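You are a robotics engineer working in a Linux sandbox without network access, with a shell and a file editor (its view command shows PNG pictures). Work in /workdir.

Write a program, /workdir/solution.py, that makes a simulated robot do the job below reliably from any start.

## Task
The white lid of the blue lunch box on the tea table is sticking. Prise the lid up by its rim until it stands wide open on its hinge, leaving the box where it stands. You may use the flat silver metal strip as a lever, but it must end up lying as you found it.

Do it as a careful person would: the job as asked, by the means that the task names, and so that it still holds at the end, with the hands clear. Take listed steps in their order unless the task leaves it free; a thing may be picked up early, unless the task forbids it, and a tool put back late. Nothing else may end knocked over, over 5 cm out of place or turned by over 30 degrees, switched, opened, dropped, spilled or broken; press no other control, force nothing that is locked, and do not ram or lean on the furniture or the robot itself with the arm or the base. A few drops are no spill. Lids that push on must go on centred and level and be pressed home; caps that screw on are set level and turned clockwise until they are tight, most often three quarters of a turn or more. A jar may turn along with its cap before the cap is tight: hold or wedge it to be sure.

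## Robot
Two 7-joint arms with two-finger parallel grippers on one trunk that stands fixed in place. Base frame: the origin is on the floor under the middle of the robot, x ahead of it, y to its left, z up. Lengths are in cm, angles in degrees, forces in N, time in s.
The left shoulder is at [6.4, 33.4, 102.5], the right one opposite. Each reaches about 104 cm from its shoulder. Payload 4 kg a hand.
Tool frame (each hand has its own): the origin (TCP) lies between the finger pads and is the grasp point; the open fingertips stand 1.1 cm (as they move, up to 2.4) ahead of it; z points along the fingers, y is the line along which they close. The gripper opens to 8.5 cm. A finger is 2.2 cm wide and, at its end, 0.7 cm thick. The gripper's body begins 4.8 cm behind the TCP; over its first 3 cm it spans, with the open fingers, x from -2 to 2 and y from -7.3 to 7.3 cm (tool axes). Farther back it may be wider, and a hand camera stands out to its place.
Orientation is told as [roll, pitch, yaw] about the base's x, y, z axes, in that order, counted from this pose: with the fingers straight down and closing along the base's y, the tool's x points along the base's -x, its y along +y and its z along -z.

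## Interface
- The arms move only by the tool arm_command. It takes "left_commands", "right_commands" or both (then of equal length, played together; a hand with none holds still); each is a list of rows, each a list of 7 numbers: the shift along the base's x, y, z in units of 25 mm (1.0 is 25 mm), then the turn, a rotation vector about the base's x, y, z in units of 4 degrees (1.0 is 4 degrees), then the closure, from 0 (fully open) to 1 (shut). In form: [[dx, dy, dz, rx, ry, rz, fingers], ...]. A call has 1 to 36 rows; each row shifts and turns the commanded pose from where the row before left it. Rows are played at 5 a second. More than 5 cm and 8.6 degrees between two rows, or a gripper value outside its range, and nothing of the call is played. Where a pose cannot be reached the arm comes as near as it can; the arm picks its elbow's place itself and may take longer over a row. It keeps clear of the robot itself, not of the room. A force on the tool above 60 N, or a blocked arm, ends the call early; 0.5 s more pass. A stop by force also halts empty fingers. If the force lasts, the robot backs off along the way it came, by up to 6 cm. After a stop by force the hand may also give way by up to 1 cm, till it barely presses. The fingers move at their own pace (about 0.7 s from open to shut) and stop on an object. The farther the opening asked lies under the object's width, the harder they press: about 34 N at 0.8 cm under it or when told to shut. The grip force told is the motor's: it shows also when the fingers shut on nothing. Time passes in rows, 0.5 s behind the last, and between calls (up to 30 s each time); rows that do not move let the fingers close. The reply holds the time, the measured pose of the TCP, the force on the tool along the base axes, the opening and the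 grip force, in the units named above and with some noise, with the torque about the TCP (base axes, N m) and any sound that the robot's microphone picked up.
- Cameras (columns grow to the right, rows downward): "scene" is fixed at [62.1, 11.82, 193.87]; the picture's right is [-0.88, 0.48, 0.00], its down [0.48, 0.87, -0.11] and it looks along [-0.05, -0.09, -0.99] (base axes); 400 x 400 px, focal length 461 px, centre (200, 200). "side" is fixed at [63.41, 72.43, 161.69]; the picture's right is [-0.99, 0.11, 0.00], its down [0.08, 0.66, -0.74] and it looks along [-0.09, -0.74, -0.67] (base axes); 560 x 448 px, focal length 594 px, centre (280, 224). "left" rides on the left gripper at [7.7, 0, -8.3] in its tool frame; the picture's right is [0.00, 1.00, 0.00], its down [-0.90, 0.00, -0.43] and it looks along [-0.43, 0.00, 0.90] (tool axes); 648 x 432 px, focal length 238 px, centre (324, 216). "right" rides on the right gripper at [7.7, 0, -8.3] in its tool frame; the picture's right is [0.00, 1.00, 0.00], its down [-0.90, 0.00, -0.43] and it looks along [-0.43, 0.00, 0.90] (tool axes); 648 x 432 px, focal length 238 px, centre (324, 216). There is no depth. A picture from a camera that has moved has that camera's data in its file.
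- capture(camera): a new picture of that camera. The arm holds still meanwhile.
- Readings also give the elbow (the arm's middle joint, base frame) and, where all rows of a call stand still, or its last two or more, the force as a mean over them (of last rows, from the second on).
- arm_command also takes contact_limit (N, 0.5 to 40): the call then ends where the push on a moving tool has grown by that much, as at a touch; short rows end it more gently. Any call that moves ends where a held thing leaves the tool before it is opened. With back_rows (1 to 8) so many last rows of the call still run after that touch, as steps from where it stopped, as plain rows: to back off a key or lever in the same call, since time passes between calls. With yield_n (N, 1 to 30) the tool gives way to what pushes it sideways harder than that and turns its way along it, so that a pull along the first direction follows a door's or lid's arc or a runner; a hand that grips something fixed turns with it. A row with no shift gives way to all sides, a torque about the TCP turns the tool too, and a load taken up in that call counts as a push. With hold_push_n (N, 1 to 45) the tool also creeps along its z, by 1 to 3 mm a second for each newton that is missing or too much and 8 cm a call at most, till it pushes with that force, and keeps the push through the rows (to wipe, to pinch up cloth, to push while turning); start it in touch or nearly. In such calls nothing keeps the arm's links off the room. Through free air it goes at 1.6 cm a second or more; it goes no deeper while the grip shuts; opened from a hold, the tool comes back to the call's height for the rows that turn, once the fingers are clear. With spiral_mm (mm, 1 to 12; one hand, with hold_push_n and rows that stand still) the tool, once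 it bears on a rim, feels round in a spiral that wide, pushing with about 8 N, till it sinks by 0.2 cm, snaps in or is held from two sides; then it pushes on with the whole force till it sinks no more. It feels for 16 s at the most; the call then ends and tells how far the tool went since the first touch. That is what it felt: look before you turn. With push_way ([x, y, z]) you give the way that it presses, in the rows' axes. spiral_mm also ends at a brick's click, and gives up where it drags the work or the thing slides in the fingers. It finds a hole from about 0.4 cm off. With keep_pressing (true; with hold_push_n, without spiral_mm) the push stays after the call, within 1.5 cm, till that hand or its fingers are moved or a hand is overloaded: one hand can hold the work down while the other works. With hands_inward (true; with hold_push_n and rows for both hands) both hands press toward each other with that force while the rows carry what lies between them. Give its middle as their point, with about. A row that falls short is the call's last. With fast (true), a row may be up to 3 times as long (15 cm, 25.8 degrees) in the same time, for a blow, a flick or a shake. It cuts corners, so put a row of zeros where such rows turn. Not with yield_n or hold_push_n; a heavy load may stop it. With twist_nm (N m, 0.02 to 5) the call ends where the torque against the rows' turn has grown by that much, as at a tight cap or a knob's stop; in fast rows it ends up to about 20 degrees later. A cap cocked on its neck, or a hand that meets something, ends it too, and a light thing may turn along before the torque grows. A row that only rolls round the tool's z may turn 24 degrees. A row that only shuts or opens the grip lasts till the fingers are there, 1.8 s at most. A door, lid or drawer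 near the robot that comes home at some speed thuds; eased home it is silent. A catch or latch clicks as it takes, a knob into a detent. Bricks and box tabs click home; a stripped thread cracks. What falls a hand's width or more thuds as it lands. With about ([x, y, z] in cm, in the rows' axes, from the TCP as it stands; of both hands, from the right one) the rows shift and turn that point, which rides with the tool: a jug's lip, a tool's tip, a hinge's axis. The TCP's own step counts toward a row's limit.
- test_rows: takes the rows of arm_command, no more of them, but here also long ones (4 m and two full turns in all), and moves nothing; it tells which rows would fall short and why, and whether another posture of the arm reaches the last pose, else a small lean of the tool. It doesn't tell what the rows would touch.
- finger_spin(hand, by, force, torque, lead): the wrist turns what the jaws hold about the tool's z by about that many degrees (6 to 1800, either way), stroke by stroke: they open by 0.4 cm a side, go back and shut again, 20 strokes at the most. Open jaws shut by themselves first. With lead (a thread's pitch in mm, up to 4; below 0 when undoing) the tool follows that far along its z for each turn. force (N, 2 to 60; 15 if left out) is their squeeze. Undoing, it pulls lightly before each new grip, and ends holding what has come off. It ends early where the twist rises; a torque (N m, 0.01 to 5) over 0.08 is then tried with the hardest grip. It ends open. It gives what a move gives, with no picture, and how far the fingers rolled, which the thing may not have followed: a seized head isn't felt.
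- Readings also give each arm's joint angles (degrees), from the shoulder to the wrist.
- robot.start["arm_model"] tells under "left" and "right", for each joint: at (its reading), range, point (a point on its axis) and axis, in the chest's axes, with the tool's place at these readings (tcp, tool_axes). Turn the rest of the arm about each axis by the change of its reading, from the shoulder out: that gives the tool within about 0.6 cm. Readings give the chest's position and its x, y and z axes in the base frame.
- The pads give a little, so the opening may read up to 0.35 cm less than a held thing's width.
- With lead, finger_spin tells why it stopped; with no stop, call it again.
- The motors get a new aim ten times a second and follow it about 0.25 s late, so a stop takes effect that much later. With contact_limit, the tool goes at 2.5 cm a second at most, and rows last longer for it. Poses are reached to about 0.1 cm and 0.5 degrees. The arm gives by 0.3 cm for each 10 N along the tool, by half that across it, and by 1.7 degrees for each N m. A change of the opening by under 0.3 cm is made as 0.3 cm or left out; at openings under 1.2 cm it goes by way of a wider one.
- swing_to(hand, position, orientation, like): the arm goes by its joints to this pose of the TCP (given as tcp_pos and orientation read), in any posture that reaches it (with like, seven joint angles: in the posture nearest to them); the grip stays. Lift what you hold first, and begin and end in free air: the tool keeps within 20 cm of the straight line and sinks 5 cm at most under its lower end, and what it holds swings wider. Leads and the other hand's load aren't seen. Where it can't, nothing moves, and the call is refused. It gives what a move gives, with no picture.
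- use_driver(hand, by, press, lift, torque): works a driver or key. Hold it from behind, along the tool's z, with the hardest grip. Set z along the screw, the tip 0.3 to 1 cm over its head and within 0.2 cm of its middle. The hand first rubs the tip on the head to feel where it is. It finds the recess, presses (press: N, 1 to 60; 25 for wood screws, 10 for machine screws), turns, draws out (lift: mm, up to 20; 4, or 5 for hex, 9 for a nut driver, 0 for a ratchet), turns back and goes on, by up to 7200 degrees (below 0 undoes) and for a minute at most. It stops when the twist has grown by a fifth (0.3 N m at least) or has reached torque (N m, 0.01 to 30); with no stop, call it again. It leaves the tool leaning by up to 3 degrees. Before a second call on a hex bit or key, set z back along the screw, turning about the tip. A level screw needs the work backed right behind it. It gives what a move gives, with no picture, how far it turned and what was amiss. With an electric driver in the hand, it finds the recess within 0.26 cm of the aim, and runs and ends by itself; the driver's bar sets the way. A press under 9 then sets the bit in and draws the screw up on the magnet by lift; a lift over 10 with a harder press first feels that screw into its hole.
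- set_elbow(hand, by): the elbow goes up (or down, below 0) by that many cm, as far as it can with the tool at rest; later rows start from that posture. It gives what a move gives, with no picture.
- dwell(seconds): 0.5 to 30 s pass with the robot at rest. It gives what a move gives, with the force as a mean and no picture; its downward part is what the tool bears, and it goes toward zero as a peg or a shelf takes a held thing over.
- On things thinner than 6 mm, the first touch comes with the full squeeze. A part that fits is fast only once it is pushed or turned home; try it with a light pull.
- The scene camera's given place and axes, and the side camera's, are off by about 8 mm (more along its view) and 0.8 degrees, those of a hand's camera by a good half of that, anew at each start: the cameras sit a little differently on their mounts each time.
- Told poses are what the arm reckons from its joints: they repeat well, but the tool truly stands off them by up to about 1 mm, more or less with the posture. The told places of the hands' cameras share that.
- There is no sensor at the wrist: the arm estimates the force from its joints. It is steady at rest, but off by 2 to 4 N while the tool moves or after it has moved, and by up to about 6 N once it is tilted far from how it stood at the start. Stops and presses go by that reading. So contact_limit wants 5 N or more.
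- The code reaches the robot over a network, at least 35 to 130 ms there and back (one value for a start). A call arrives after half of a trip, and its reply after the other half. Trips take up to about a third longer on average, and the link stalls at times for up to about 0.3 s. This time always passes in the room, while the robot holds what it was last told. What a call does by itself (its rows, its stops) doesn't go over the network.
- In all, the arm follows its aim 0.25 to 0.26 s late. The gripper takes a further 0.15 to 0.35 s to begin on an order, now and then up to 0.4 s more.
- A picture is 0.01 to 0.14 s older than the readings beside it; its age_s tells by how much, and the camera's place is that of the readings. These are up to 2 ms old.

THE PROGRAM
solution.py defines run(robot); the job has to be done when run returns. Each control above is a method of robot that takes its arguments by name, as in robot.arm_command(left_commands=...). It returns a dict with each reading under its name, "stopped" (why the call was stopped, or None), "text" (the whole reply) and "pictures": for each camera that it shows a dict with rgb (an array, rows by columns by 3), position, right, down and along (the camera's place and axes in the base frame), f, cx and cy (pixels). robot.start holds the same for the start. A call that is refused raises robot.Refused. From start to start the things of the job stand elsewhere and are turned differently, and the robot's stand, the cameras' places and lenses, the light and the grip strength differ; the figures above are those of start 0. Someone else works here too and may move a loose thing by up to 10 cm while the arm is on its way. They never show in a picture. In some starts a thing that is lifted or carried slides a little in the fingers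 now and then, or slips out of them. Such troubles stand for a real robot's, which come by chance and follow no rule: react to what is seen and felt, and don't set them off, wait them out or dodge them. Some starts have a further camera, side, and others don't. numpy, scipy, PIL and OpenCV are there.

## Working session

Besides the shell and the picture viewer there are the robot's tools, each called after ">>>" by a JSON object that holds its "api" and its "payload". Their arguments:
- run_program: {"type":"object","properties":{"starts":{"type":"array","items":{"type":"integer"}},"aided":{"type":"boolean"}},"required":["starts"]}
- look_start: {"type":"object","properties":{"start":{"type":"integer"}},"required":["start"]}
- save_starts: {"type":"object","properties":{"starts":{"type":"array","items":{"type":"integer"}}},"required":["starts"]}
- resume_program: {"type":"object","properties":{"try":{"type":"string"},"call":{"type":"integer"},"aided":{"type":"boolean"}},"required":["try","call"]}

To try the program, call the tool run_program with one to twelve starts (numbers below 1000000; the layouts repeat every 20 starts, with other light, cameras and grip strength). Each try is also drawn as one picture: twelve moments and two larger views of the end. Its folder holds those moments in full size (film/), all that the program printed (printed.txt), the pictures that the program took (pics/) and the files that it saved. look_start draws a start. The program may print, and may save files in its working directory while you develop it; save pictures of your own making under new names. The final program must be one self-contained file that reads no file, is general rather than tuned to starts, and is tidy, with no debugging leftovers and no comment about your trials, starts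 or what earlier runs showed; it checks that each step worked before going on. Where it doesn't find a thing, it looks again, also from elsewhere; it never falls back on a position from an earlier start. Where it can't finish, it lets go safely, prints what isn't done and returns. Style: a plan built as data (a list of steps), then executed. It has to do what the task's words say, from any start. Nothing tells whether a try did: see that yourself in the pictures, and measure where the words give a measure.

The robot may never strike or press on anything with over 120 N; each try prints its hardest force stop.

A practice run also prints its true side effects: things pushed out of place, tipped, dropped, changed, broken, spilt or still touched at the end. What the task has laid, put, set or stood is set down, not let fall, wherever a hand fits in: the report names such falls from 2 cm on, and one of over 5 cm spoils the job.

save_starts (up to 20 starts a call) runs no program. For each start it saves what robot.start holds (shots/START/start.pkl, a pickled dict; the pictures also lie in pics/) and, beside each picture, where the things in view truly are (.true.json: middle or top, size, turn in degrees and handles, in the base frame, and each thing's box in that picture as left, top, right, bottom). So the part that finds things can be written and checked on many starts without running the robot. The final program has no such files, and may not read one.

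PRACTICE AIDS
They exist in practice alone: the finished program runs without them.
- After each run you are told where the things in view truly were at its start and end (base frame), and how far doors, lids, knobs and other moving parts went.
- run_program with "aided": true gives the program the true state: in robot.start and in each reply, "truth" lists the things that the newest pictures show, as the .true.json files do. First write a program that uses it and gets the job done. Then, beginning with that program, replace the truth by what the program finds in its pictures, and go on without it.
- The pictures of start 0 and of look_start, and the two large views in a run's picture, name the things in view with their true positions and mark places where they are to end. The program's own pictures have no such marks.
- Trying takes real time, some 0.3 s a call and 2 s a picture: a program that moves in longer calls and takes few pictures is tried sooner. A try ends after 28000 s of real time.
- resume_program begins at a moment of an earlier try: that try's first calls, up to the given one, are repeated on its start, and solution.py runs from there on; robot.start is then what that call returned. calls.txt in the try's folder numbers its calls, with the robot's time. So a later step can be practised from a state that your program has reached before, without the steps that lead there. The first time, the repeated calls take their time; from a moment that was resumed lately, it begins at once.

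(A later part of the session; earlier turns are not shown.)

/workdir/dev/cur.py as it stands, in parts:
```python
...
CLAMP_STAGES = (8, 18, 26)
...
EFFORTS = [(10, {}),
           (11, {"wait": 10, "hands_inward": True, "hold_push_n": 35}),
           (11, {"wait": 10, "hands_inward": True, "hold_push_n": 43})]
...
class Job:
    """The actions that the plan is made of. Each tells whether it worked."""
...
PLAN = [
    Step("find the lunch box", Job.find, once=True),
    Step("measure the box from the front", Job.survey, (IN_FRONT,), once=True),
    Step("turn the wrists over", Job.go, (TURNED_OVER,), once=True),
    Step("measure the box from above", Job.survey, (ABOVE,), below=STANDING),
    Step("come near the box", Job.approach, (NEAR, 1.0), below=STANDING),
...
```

```bash
cd /workdir; for d in runs/016_start{0,2,4,8,12,14,15,20,28,34}; do echo "== $d"; cut -c1-170 $d/printed.txt | tail -6; done 2>/dev/null | head -90; sed -n 1,60p runs/016_start0/solution.py | tail -5; tail -40 runs/016_start0/solution.py | cut -c1-220
```

```text
== runs/016_start0
grip 27.2 T [np.float64(1.9), np.float64(5.5), np.float64(8.1), np.float64(9.5), np.float64(9.8), np.float64(10.0), np.float64(-4.5)]
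   TRUTH lid (3.2, [75.6, -9.5, 92.9], [0.0, 1.0, 0.0]) box ([69.2, -9.5, 90.4], -90.0, 0)
   TRUTH lid (9.0, [75.6, -9.5, 92.9], [0.0, 1.0, 0.0]) box ([69.2, -9.5, 90.4], -90.0, 0)
   TRUTH lid (2.9, [75.6, -9.5, 92.8], [0.0, 1.0, 0.0]) box ([69.2, -9.5, 90.4], -90.0, 0)
== runs/016_start2
grip 15.6 T [np.float64(4.4), np.float64(7.2), np.float64(7.3), np.float64(8.0), np.float64(8.5), np.float64(8.6), np.float64(9.5), np.float64(10.1), np.float64(10.9), np
   TRUTH lid (0.1, [81.3, -14.5, 92.8], [0.0, 1.0, 0.0]) box ([74.8, -14.5, 90.7], -90.0, 2)
   TRUTH lid (14.9, [81.2, -14.5, 92.9], [0.0, 1.0, 0.0]) box ([74.8, -14.5, 90.4], -90.0, 0)
   TRUTH lid (2.6, [81.2, -14.5, 92.9], [0.0, 1.0, 0.0]) box ([74.8, -14.5, 90.4], -90.0, 0)
== runs/016_start4
['stops so far: 1, the hardest at 60 N', 'stopped in row 3 (left hand): the force on the tool passed its limit at 60 N (the readings are from after the stop); the command
grip 25.7 T [np.float64(3.5), np.float64(6.9), np.float64(9.2), np.float64(9.5), np.float64(10.1), np.float64(10.8), np.float64(11.9), np.float64(-2.3)]
   TRUTH lid (4.9, [81.2, -14.5, 92.8], [0.0, 1.0, 0.0]) box ([74.8, -14.5, 90.4], -90.0, 0)
   TRUTH lid (10.1, [81.2, -14.5, 92.8], [0.0, 1.0, 0.0]) box ([74.8, -14.5, 90.4], -90.0, 0)
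   TRUTH lid (7.4, [81.2, -14.5, 92.8], [0.0, 1.0, 0.0]) box ([74.8, -14.5, 90.4], -90.0, 0)
== runs/016_start8
grip 31.2 T [np.float64(2.5), np.float64(3.4), np.float64(5.7), np.float64(9.0), np.float64(9.7), np.float64(12.0), np.float64(12.0), np.float64(12.8), np.float64(12.6), 
   TRUTH lid (0.1, [75.8, -9.5, 92.8], [0.0, 1.0, 0.0]) box ([69.2, -9.5, 91.0], -90.0, 5)
   TRUTH lid (10.8, [75.4, -9.3, 93.2], [0.0, 1.0, -0.04]) box ([69.0, -9.4, 90.8], -90.0, 2)
   TRUTH lid (2.6, [75.5, -9.3, 93.2], [0.0, 1.0, -0.04]) box ([69.0, -9.4, 90.8], -90.0, 2)
== runs/016_start12
['stops so far: 1, the hardest at 60 N', 'stopped in row 3 (left hand): the force on the tool passed its limit at 60 N (the readings are from after the stop); the command
grip 35.0 T [np.float64(3.0), np.float64(6.3), np.float64(8.8), np.float64(9.9), np.float64(9.7), np.float64(11.8), np.float64(12.4), np.float64(13.0), np.float64(13.3), 
   TRUTH lid (7.7, [81.1, -14.5, 92.8], [0.0, 1.0, 0.0]) box ([74.7, -14.5, 90.4], -90.0, 0)
   TRUTH lid (12.9, [81.0, -14.5, 92.8], [0.0, 1.0, 0.0]) box ([74.6, -14.5, 90.4], -90.0, 0)
   TRUTH lid (10.6, [81.0, -14.5, 92.8], [0.0, 1.0, 0.0]) box ([74.6, -14.5, 90.4], -90.0, 0)
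== runs/016_start14
grip 16.4 T [np.float64(0.7), np.float64(2.1), np.float64(3.7), np.float64(5.2), np.float64(-2.5), np.float64(-1.7), np.float64(-1.6), np.float64(-1.1), np.float64(-1.8),
   TRUTH lid (15.7, [75.5, -9.5, 92.8], [0.0, 1.0, 0.0]) box ([69.1, -9.5, 90.4], -90.0, 0)
   TRUTH lid (19.8, [75.5, -9.5, 92.8], [0.0, 1.0, 0.0]) box ([69.1, -9.5, 90.4], -90.0, 0)
   TRUTH lid (18.4, [75.5, -9.5, 92.8], [0.0, 1.0, 0.0]) box ([69.1, -9.5, 90.4], -90.0, 0)
== runs/016_start15
grip 25.9 T [np.float64(4.5), np.float64(-2.9), np.float64(-2.3), np.float64(-2.6), np.float64(-2.8), np.float64(-3.0), np.float64(-2.5), np.float64(-3.2), np.float64(-3.
   TRUTH lid (15.2, [75.4, -14.5, 92.9], [0.0, 1.0, 0.0]) box ([69.0, -14.5, 90.4], -90.0, 0)
   TRUTH lid (19.6, [75.4, -14.5, 92.9], [0.0, 1.0, 0.0]) box ([69.0, -14.5, 90.4], -90.0, 0)
   TRUTH lid (18.1, [75.4, -14.5, 92.9], [0.0, 1.0, 0.0]) box ([69.0, -14.5, 90.4], -90.0, 0)
== runs/016_start20
grip 28.7 T [np.float64(0.8), np.float64(2.0), np.float64(3.2), np.float64(5.5), np.float64(-2.2), np.float64(-2.3), np.float64(-1.7), np.float64(-1.8), np.float64(-1.6),
   TRUTH lid (13.6, [75.6, -9.5, 92.8], [0.0, 1.0, 0.0]) box ([69.2, -9.5, 90.4], -90.0, 0)
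   TRUTH lid (19.5, [75.6, -9.5, 92.8], [0.0, 1.0, 0.0]) box ([69.2, -9.5, 90.4], -90.0, 0)
   TRUTH lid (18.1, [75.6, -9.5, 92.8], [0.0, 1.0, 0.0]) box ([69.2, -9.5, 90.4], -90.0, 0)
== runs/016_start28
grip 33.3 T [np.float64(4.3), np.float64(7.2), np.float64(7.4), np.float64(-4.0)]
   TRUTH lid (3.8, [75.5, -9.5, 92.8], [0.0, 1.0, 0.0]) box ([69.1, -9.5, 90.4], -90.0, 0)
   TRUTH lid (7.9, [75.5, -9.5, 92.8], [0.0, 1.0, 0.0]) box ([69.1, -9.5, 90.4], -90.0, 0)
   TRUTH lid (4.5, [75.5, -9.5, 92.8], [0.0, 1.0, 0.0]) box ([69.1, -9.5, 90.4], -90.0, 0)
== runs/016_start34
grip 17.2 T [np.float64(1.2), np.float64(3.9), np.float64(5.9), np.float64(8.5), np.float64(-4.6)]
   TRUTH lid (2.9, [75.4, -9.5, 92.9], [0.0, 1.0, 0.0]) box ([69.0, -9.5, 90.4], -90.0, 0)
   TRUTH lid (8.8, [75.4, -9.5, 92.9], [0.0, 1.0, 0.0]) box ([69.0, -9.5, 90.4], -90.0, 0)
   TRUTH lid (4.4, [75.4, -9.5, 92.9], [0.0, 1.0, 0.0]) box ([69.0, -9.5, 90.4], -90.0, 0)
    """points on the fingers' ends, relative to the TCP"""
    ahead=np.interp(gap,[0,2,4,6,8.5],[2.4,2.35,2.15,1.8,1.1])
    ys={0:[-gap/2-.7,gap/2+.7],1:[gap/2,gap/2+.7],-1:[-gap/2-.7,-gap/2]}[side]
    P=np.array([[x,y,ahead-d] for x in(-1.1,1.1) for y in ys for d in np.linspace(0,3.7,75)])
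    return P@R.T
    ys={0:[-gap/2-.7,gap/2+.7],1:[gap/2,gap/2+.7],-1:[-gap/2-.7,-gap/2]}[side]
    P=np.array([[x,y,ahead-d] for x in(-1.1,1.1) for y in ys for d in np.linspace(0,3.7,75)])
    return P@R.T
def both(b,dl,dr,gl,gr,n=1,still=3,tag='',**kw):
    L=[[*map(float,np.array(dl)/n/2.5),0,0,0,gl]]*n+[[0,0,0,0,0,0,gl]]*still
    R=[[*map(float,np.array(dr)/n/2.5),0,0,0,gr]]*n+[[0,0,0,0,0,0,gr]]*still
    r=b.robot.arm_command(left_commands=L,right_commands=R,**kw); b.upd(r)
    print(tag,'L',r['left_tcp_pos'],r['left_ft_force'],'R',r['right_tcp_pos'],r['right_ft_force'],r['right_finger_gap'],r['right_grip_force'],r['stopped'],[l for l in r['text'].split('\n') if not l.startswith(('t:','left
    return r
def Ry(a): return Rot.from_euler('y',a,degrees=True).as_matrix()
def run(robot):
    b=B(robot)
    lid=b.truth['lunch box lid']; pv=np.array(lid['pivot']); O=np.array([pv[0]-12.6,pv[1],88.])
    b.show=lambda *a: None
    RL=ori(-75,50,180); RR=ori(0,74,-90)
    P=finger_pts(RL); k=P[P[:,1].argmin()]
    PL=O+[6.2,9.5,3.6]-k
    path(b,{'left':([([42,24,116],ori(0,15,90)),([48,24,112],ori(-20,40,179)),(PL+[0,0,10],ori(-55,45,180))],1),'right':([([42,-20,116],ori(0,15,-45)),([46,-16,112],ori(0,40,-90)),(O+[-12,-15,14],RR)],1)})
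    b.move('left',PL+[0,1,0],ori(-55,45,180),1)
    b.move('left',PL+[0,-10,0],RL,1,step=1)
    r=b.move('left',PL+[0,-18,0],RL,1,step=0.6,contact_limit=15)
    p,_=b.pose('left')
    b.move('left',p+[0,1.5,0],RL,1); b.move('left',p+[-3.3,1.5,0],RL,1); b.move('left',p+[-3.3,0,0],RL,1,step=.5)
    r=robot.arm_command(left_commands=[[0,0,0,0,0,0,1]]*25,hold_push_n=45,push_way=[0,-0.88,-0.47],keep_pressing=True); b.upd(r)
    b.cap('left'); b.cap('right')
    H=np.array(b.truth['lunch box lid']['handles'][0])
    PR=np.array([H[0]+0.5,H[1]+1,91.6])-RR[:,2]*2.4
    b.move('right',PR+[-4,0,0],RR,1); b.move('right',PR,RR,1,step=1,still=3)
    F0=np.array(b.r['right_ft_force']); out=[]; mx=0
    for i in range(40):
        r=robot.arm_command(right_commands=[[0,0,0.1/2.5,0,0,0,1]]+[[0,0,0,0,0,0,1]]*2); b.upd(r)
        T=F0[2]-r['right_ft_force'][2]; out.append(round(T,1)); mx=max(mx,T)
        ex=[l for l in r['text'].split('\n') if not l.startswith(('t:','left','right','chest'))]
        if ex: print(ex)
        if (mx>6 and T<mx/2) or r['stopped']: break
    print('grip',r['right_grip_force'],'T',out)
    b.cap('right');b.tr()
    p,_=b.pose('right')
    b.move('right',p+[0.3,0,1.5],RR,1,step=1); b.cap('right');b.tr()
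    b.move('right',p+[-4,0,1.5],RR,1,step=1,still=3); b.cap('right');b.tr()
```

```bash
cd /workdir; for d in runs/017_* runs/018_* runs/019_* runs/02[0-3]_* runs/025_* runs/026_*; do echo "== $d"; cut -c1-200 $d/printed.txt | tail -9; done | head -110; cat dev/e19.py | cut -c1-200
```

```text
== runs/017_start12
   TRUTH lid (0.0, [79.8, 1.7, 93.2], [0.04, 1.0, 0.0]) box ([73.5, 2.0, 90.6], -92.0, 2)
4 L [80.37, 1.0, 94.59] [30.8, -0.8, 3.3] R [65.17, 0.13, 91.58] [-26.5, 2.7, 1.9] [0.08, -0.03, 0.23] None []
   TRUTH lid (0.0, [79.9, 1.7, 93.2], [0.04, 1.0, 0.0]) box ([73.5, 2.0, 90.6], -92.0, 1)
5 L [80.3, 0.96, 94.51] [29.4, -1.2, 2.7] R [65.08, 0.1, 91.57] [-25.5, 3.4, 0.3] [0.13, 0.14, 0.4] None []
   TRUTH lid (0.0, [79.8, 1.6, 93.1], [0.05, 1.0, 0.0]) box ([73.4, 1.9, 90.5], -93.0, 1)
6 L [80.24, 0.95, 94.46] [27.2, -0.6, 2.4] R [65.02, 0.05, 91.58] [-23.7, 3.2, -1.3] [0.28, 0.16, 0.46] None []
   TRUTH lid (0.0, [79.7, 1.6, 93.0], [0.05, 1.0, 0.0]) box ([73.3, 1.9, 90.5], -93.0, 1)
7 L [80.28, 0.97, 94.5] [3.4, 0.9, -0.8] R [64.87, 0.06, 91.55] [0.8, 0.4, 0.6] [-0.07, 0.43, 0.22] stopped in row 5 (right hand): the arm was blocked; the commanded pose is now the measured one ['sto
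   TRUTH lid (-0.0, [79.7, 1.7, 92.8], [0.05, 1.0, 0.0]) box ([73.3, 2.0, 90.4], -93.0, 0)
== runs/018_start12
   TRUTH lid (0.1, [80.5, 1.0, 92.8], [-0.01, 1.0, 0.0]) box ([74.0, 0.9, 90.7], -89.0, 3)
4 L [81.11, 0.89, 94.31] [30.2, 2.6, 12.9] R [65.76, -1.34, 92.32] [-52.4, 18.9, 158.6] [-29.0, 2.8, -1.8] [-0.03, 0.19, 0.28] 0.0 None []
   TRUTH lid (0.1, [80.5, 1.0, 92.8], [-0.02, 1.0, 0.0]) box ([74.0, 0.9, 90.7], -89.0, 3)
5 L [81.14, 0.88, 94.31] [30.7, 2.1, 13.0] R [65.78, -1.35, 92.34] [-50.9, 19.4, 158.0] [-31.0, 2.1, -2.2] [-0.11, 0.04, 0.13] 0.0 None []
   TRUTH lid (0.1, [80.5, 1.0, 92.8], [-0.02, 1.0, 0.0]) box ([74.0, 0.9, 90.7], -89.0, 3)
6 L [81.13, 0.87, 94.31] [30.8, 2.1, 12.8] R [65.76, -1.32, 92.3] [-49.4, 20.1, 157.2] [-29.3, 1.0, -2.4] [0.19, 0.23, 0.56] 0.0 None []
   TRUTH lid (0.1, [80.5, 1.0, 92.8], [-0.02, 1.0, 0.0]) box ([74.0, 0.9, 90.7], -89.0, 2)
7 L [81.13, 0.86, 94.32] [30.5, 1.9, 12.8] R [65.71, -1.29, 92.26] [-48.0, 20.7, 156.2] [-29.4, 1.6, -2.8] [0.05, 0.3, 0.29] 0.0 None []
   TRUTH lid (0.1, [80.5, 1.0, 92.8], [-0.02, 1.0, 0.0]) box ([74.1, 0.8, 90.6], -89.0, 2)
== runs/019_start12
   TRUTH lid (0.1, [80.3, 1.0, 92.8], [0.0, 1.0, 0.0]) box ([73.9, 0.9, 90.4], -90.0, 0)
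2 L [80.95, 1.12, 94.2] [26.6, 4.2, 12.6] R [65.75, -1.98, 91.76] [54.6, -6.7, -23.7] [-20.9, 2.3, -0.7] [0.14, 0.58, 0.67] 0.0 None []
   TRUTH lid (0.0, [80.3, 1.0, 92.8], [0.0, 1.0, 0.0]) box ([73.9, 0.9, 90.4], -90.0, 0)
3 L [80.94, 1.12, 94.21] [26.8, 4.0, 12.5] R [65.72, -1.98, 91.75] [52.6, -7.8, -25.1] [-23.1, 1.6, -0.6] [0.2, 0.46, 0.55] 0.0 None []
   TRUTH lid (0.0, [80.3, 1.0, 92.8], [0.0, 1.0, 0.0]) box ([73.9, 0.9, 90.4], -90.0, 0)
4 L [80.94, 1.12, 94.21] [26.6, 4.0, 12.6] R [65.69, -1.99, 91.73] [50.6, -8.7, -26.1] [-22.7, 2.5, 0.5] [0.06, 0.6, 0.53] 0.0 None []
   TRUTH lid (0.0, [80.3, 0.9, 92.8], [0.0, 1.0, 0.0]) box ([73.9, 0.9, 90.4], -90.0, 0)
5 L [80.94, 1.12, 94.21] [26.7, 4.0, 12.6] R [65.66, -2.01, 91.72] [48.8, -9.5, -27.7] [-22.4, 1.0, -1.0] [0.32, 0.43, 0.68] 0.0 None []
   TRUTH lid (0.0, [80.3, 0.9, 92.8], [0.0, 1.0, 0.0]) box ([73.9, 0.9, 90.4], -90.0, 0)
== runs/020_start12
   TRUTH lid (-0.0, [80.6, 1.5, 92.9], [0.04, 1.0, 0.0]) box ([74.2, 1.8, 90.4], -92.0, 0)
2 L [68.53, 12.82, 95.18] [4.2, 13.5, 6.8] R [66.12, -3.76, 92.97] [-11.1, 59.6, -172.4] [-0.8, -13.2, -1.5] [-0.19, -0.03, -0.68] 8.56 None []
   TRUTH lid (-0.0, [80.6, 1.5, 92.9], [0.04, 1.0, 0.0]) box ([74.2, 1.8, 90.4], -92.0, 0)
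3 L [68.52, 12.83, 95.18] [2.7, 14.2, 6.8] R [66.13, -3.75, 93.09] [-14.7, 59.9, -175.2] [-0.6, -12.8, -3.5] [-0.09, -0.15, -0.5] 8.56 None []
   TRUTH lid (-0.0, [80.6, 1.5, 92.9], [0.04, 1.0, 0.0]) box ([74.2, 1.8, 90.4], -92.0, 0)
4 L [68.52, 12.82, 95.18] [2.7, 14.2, 6.7] R [66.14, -3.77, 93.23] [-19.1, 59.9, -179.3] [-2.3, -13.7, -2.7] [-0.11, -0.06, -0.53] 8.56 None []
   TRUTH lid (-0.0, [80.6, 1.5, 92.9], [0.04, 1.0, 0.0]) box ([74.2, 1.8, 90.4], -92.0, 0)
5 L [68.52, 12.85, 95.18] [2.5, 14.5, 6.8] R [66.12, -3.78, 93.39] [-22.3, 59.8, 178.2] [0.7, -15.0, -1.8] [-0.24, 0.2, -0.37] 8.56 None []
   TRUTH lid (-0.0, [80.6, 1.6, 92.9], [0.04, 1.0, -0.01]) box ([74.2, 1.8, 90.5], -92.0, 0)
== runs/021_start12
   TRUTH lid (-0.0, [80.3, 0.9, 92.9], [0.01, 1.0, 0.0]) box ([73.9, 1.0, 90.4], -90.0, 0)
sq L [69.18, 12.32, 92.84] [2.1, 27.2, 10.4] R [67.16, -4.71, 91.55] [-1.1, -24.2, -0.6] 8.56 1.1 None []
   TRUTH lid (-0.0, [80.2, 0.8, 92.9], [0.01, 1.0, 0.0]) box ([73.8, 0.9, 90.4], -91.0, 0)
0 L [69.18, 12.31, 92.83] [2.0, 27.2, 10.3] R [67.11, -4.71, 91.59] [-1.5, 58.7, -165.4] [-0.7, -24.8, -1.6] [-0.37, -0.05, -0.66] 8.56 None []
   TRUTH lid (0.1, [80.2, 0.8, 92.9], [0.02, 1.0, 0.0]) box ([73.8, 0.9, 90.4], -91.0, 0)
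1 L [69.18, 12.32, 92.83] [2.1, 27.2, 10.1] R [67.11, -4.7, 91.71] [-4.4, 59.1, -168.1] [-0.4, -26.5, -4.3] [-0.4, -0.29, -0.58] 8.56 None []
   TRUTH lid (1.0, [80.2, 0.8, 92.9], [0.02, 1.0, 0.0]) box ([73.8, 0.9, 90.4], -91.0, 0)
2 L [69.16, 12.35, 92.7] [0.8, 28.2, 7.5] R [67.14, -4.66, 92.09] [-10.3, 59.5, -172.9] [-0.2, -24.1, -1.2] [-0.16, -0.1, -0.91] 8.56 None []
   TRUTH lid (2.8, [80.2, 0.9, 93.0], [0.01, 1.0, -0.02]) box ([73.8, 0.9, 90.5], -91.0, 1)
== runs/022_start8
swing t 38.0 l err [0.13 0.02 0.06] 0.2 p [58.42, 25.73, 105.0] F [-0.2, -1.3, 1.2] J567 [-39.8, 58.6, 84.6] r err [ 0.01 -0.11 -0.01] 0.3 p [75.98, -0.53, 104.43] F [-0.6, 1.9, -0.4] J567 [89.0, 16.4
   TRUTH lid (76.9, [78.6, 6.3, 92.8], [-0.12, 0.99, 0.0]) box ([72.2, 5.6, 90.4], -83.0, 0)
swing t 40.0 l err [0.13 0.02 0.07] 0.2 p [58.42, 25.73, 105.01] F [-0.1, -1.2, 1.2] J567 [-39.8, 58.6, 84.6] r err [ 0.02 -0.13 -0.04] 0.3 p [78.87, -0.55, 103.89] F [-0.6, 1.9, 0.0] J567 [83.4, 16.7
   TRUTH lid (90.1, [78.6, 6.3, 92.8], [-0.12, 0.99, 0.0]) box ([72.2, 5.6, 90.4], -83.0, 0)
swing t 41.7 l err [0.13 0.02 0.07] 0.2 p [58.42, 25.73, 105.01] F [-0.3, -1.3, 1.3] J567 [-39.8, 58.5, 84.6] r err [-0.05 -0.12  0.  ] 0.3 p [80.74, -0.54, 103.15] F [1.6, 1.6, 0.6] J567 [81.1, 16.9,
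   TRUTH lid (100.4, [78.6, 6.3, 92.8], [-0.12, 0.99, 0.0]) box ([72.2, 5.6, 90.4], -83.0, 0)
back t 44.2 l err [0.13 0.02 0.06] 0.2 p [58.42, 25.73, 105.0] F [0.1, -1.1, 1.0] J567 [-39.8, 58.5, 84.6] r err [-0.02 -0.1  -0.03] 0.3 p [62.77, -0.52, 109.12] F [0.4, 1.6, 0.3] J567 [89.6, 21.3, -9
   TRUTH lid (100.4, [78.6, 6.3, 92.8], [-0.12, 0.99, 0.0]) box ([72.2, 5.6, 90.4], -83.0, 0)
   TRUTH lid (100.4, [78.6, 6.3, 92.8], [-0.12, 0.99, 0.0]) box ([72.2, 5.6, 90.4], -83.0, 0)
== runs/023_start8
swing 92 t 49.2 l err [-0.01 -0.02 -0.07] 0.3 p [58.08, 25.59, 104.87] F [0.8, -0.7, 1.1] J567 [-39.8, 58.5, 84.3] r err [ 0.02 -0.06 -0.02] 0.2 p [75.83, -0.58, 105.42] F [0.3, 2.3, -1.0] J567 [86.5,
   TRUTH lid (89.0, [75.9, 6.1, 92.8], [-0.02, 1.0, 0.0]) box ([69.5, 6.0, 90.4], -89.0, 0)
swing 106 t 51.1 l err [-0.01 -0.02 -0.07] 0.3 p [58.08, 25.59, 104.87] F [0.7, -0.6, 1.2] J567 [-39.8, 58.5, 84.3] r err [-0.03 -0.13 -0.03] 0.3 p [78.9, -0.65, 104.86] F [0.4, 2.3, 0.0] J567 [81.3, 
   TRUTH lid (103.5, [75.9, 6.1, 92.8], [-0.02, 1.0, 0.0]) box ([69.5, 6.0, 90.4], -89.0, 0)
swing 116 t 52.9 l err [-0.01 -0.03 -0.07] 0.3 p [58.08, 25.58, 104.87] F [0.9, -0.6, 1.1] J567 [-39.8, 58.5, 84.3] r err [-0.   -0.08 -0.01] 0.2 p [81.03, -0.6, 104.04] F [-0.7, 1.2, -1.4] J567 [79.0
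   TRUTH lid (120.0, [75.9, 6.1, 92.8], [-0.02, 1.0, 0.0]) box ([69.5, 6.0, 90.4], -89.0, 0)
back t 55.4 l err [ 0.   -0.02 -0.06] 0.3 p [58.09, 25.59, 104.88] F [0.8, -0.6, 1.0] J567 [-39.8, 58.5, 84.3] r err [-0.04 -0.05 -0.04] 0.3 p [62.99, -0.57, 110.01] F [-0.4, 2.3, -0.3] J567 [86.6, 21
   TRUTH lid (120.0, [75.9, 6.1, 92.8], [-0.02, 1.0, 0.0]) box ([69.5, 6.0, 90.4], -89.0, 0)
   TRUTH lid (120.0, [75.9, 6.1, 92.8], [-0.02, 1.0, 0.0]) box ([69.5, 6.0, 90.4], -89.0, 0)
== runs/025_start18
   TRUTH lid (0.0, [80.9, 1.1, 92.8], [-0.03, 1.0, 0.0]) box ([74.4, 1.0, 90.7], -88.0, 3)
down t 25.1 l err [ 0.02 -0.01 -0.01] 0.0 p [69.23, 14.71, 92.98] F [-0.4, -2.8, 0.5] J567 [-55.6, 48.8, 87.2] r err [0.03 0.02 0.06] 0.3 p [67.18, -5.44, 91.6] F [0.7, -1.9, -0.6] J567 [15.2, -23.3, 
   TRUTH lid (-0.0, [81.0, 1.2, 92.8], [-0.03, 1.0, 0.0]) box ([74.6, 1.0, 90.4], -88.0, 0)
in t 27.0 l err [ 0.03 -0.01 -0.02] 0.0 p [69.24, 12.71, 92.97] F [-1.6, -2.2, 0.2] J567 [-55.2, 47.7, 85.1] r err [0.02 0.   0.04] 0.3 p [67.17, -4.96, 91.58] F [2.2, -3.2, 0.3] J567 [14.6, -22.8, -3
inward L [69.69, 12.36, 92.99] [-0.8, -0.1, 0.7] R [68.28, -4.92, 91.47] [2.2, 53.8, -164.7] [0.3, -4.3, -1.3] [0.31, 0.05, 0.26] 8.5 stopped in row 15 (left hand): the arm was blocked (hand on someth
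   TRUTH lid (-0.0, [81.6, 1.2, 92.8], [-0.03, 1.0, 0.0]) box ([75.2, 1.0, 90.4], -88.0, 0)
inward roll L [70.37, 11.98, 93.01] [0.9, 0.5, 0.0] R [68.98, -4.99, 91.96] [-10.3, 53.7, -178.4] [0.7, -4.9, -0.5] [0.3, 0.37, 0.33] 8.5 stopped in row 25 (right hand): the arm was blocked (hand on s
   TRUTH lid (3.6, [82.3, 0.8, 92.8], [-0.02, 1.0, 0.0]) box ([75.9, 0.7, 90.4], -89.0, 0)
dwell L [70.33, 12.02, 92.98] [0.6, 1.1, 0.2] R [68.95, -4.94, 91.94] [-10.8, 53.7, -178.6] [0.3, -5.3, 0.3] [0.34, 0.32, 0.31] 8.5 None []
== runs/026_start18









def run(robot):
    a=Arms(robot); N=26; TILT=55
    def frame():
        lid=a.truth['lunch box lid']; pv=np.array(lid['pivot']); yaw=np.degrees(np.arctan2(-lid['axis'][0],lid['axis'][1]))
        M=Rz(yaw); return pv-M@[12.6,0,4.8],M
    O,M=frame()
    RL0=ori(-55,35,180); RR0=ori(19,TILT,180)
    def L(d,R=RL0): return (O+M@(np.array([2.3,9.5,3.6])+d-R@[1.1,.6,2.4]),M@R)
    def Rr(d,R=RR0): return (O+M@(np.array([2.3,-9.5,3.85])+d-R@[1.1,4.26,1.1]),M@R)
    def at(p,R): return (O+M@p,M@R)
    a.grip['left']=1
    a.go(left=[at([-18,20,28],ori(-35,45,60))],right=[at([-18,-14,28],ori(25,45,-50))],tag='look1'); a.cap('left','right','scene')
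    a.go(left=[at([-10,20,25],ori(-45,40,150)),L([0,2,12])],right=[at([-13,-12,25],ori(22,48,-150)),Rr([-5,-1,12])],tag='hover'); a.cap('left','right','scene')
    O,M=frame()
    a.go(left=[L([0,1.5,3])],right=[Rr([-4,-.8,3])],tag='low'); a.cap('left','right')
    O,M=frame()
    a.go(left=[L([0,1,0]),L([0,.8,0]),L([0,0,0])],right=[Rr([-4,-.8,0]),Rr([0,-.8,0]),Rr([0,0,0])],step=.7,tag='in'); a.cap('left','right')
    for n in (8,18,N):
        F={'left':M@[0,-n,-.45*n],'right':M@[0,n,0]}
        r=a.go(**{h:[(a.pose(h)[0]+give(a,h)@F[h],a.aim[h][1])] for h in H},step=.4,tag='sq')
    a.cap('right')
    p0={h:a.pose(h)[0] for h in H}
    p,R=a.aim['right']; w=R@[1.1,5.3,1.1]; Q=M@Rx(10)@M.T
    a.go(right=[(p+w-Q@w,Q@R)],ast=1,still=3,tag='roll'); print('  dev',a.pose('left')[0]-p0['left'],a.pose('right')[0]-p0['right']-(w-Q@w)); a.cap('left','right')
    if a.truth['lunch box lid']['now']<1: return
    a.go(**{h:[(a.pose(h)[0],a.aim[h][1])] for h in H},step=.4,tag='ease')
    p,R=a.aim['right']
    a.go(left=[L([0,2,0])],right=[(p+M@[0,-.5,0],R)],step=.5,tag='apart'); a.cap('left','right')
    O,M=frame()
    def arc(th):
        t=np.radians(th); f=np.radians(max(th,90-TILT)); Lg=np.interp(th,[10,60],[1.35,1.15])
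        q=np.array([12.6-14.4*np.cos(t)+.2*np.sin(t)+Lg*np.cos(f),-1.9,4.8+14.4*np.sin(t)+.2*np.cos(t)-Lg*np.sin(f)])
        return (O+M@(q-RR0@[1.1,-4.26,1.1]),M@RR0)
    a.go(left=[L([0,4,4]),L([-3,6,8]),L([-6,8,12])],right=[arc(12),arc(20),arc(28)],step=1,ast=3,tag='lift'); a.cap('right','left')
    for ths in ((36,44,52,60),(68,76,84,92),(100,106,112,116)):
        a.go(right=[arc(t) for t in ths],step=1,tag='swing'); a.cap('right','left')
    p,R=a.aim['right']
    a.go(right=[(p+M@[-4,0,1],R),(p+M@[-22,0,6],R)],tag='back'); a.cap('right','left','scene')
```

```bash
cd /workdir; cat > dev/f4.py <<'EOF'
class Done(Exception): pass
_prise=Job.prise
LEVELS=[9,13,17,21,26,26]
def prise(job):
    global CLAMP_STAGES
    n=LEVELS.pop(0); CLAMP_STAGES=tuple(f for f in (8,18) if f<n-2)+(n,)
    job.efforts=iter(EFFORTS[:1])
    ok=_prise(job)
    if ok: print('   POPPED at',n); raise Done
    return ok
PLAN[:]=[s._replace(action=prise) if s.action is _prise else s for s in PLAN]
_run2=run
def setup(spy,layout): pass
import builtins
def print(*a):
    if 'POPPED' in str(a[0]) or 'stop' in str(a[0]) or 'Not' in str(a[0]): builtins.print(*a)
def run(robot):
    try: _run2(robot)
    except Done: pass
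EOF
cat dev/cur.py dev/harness.py dev/f4.py > solution.py; python3 -m py_compile solution.py
```

```text
(no output)
```

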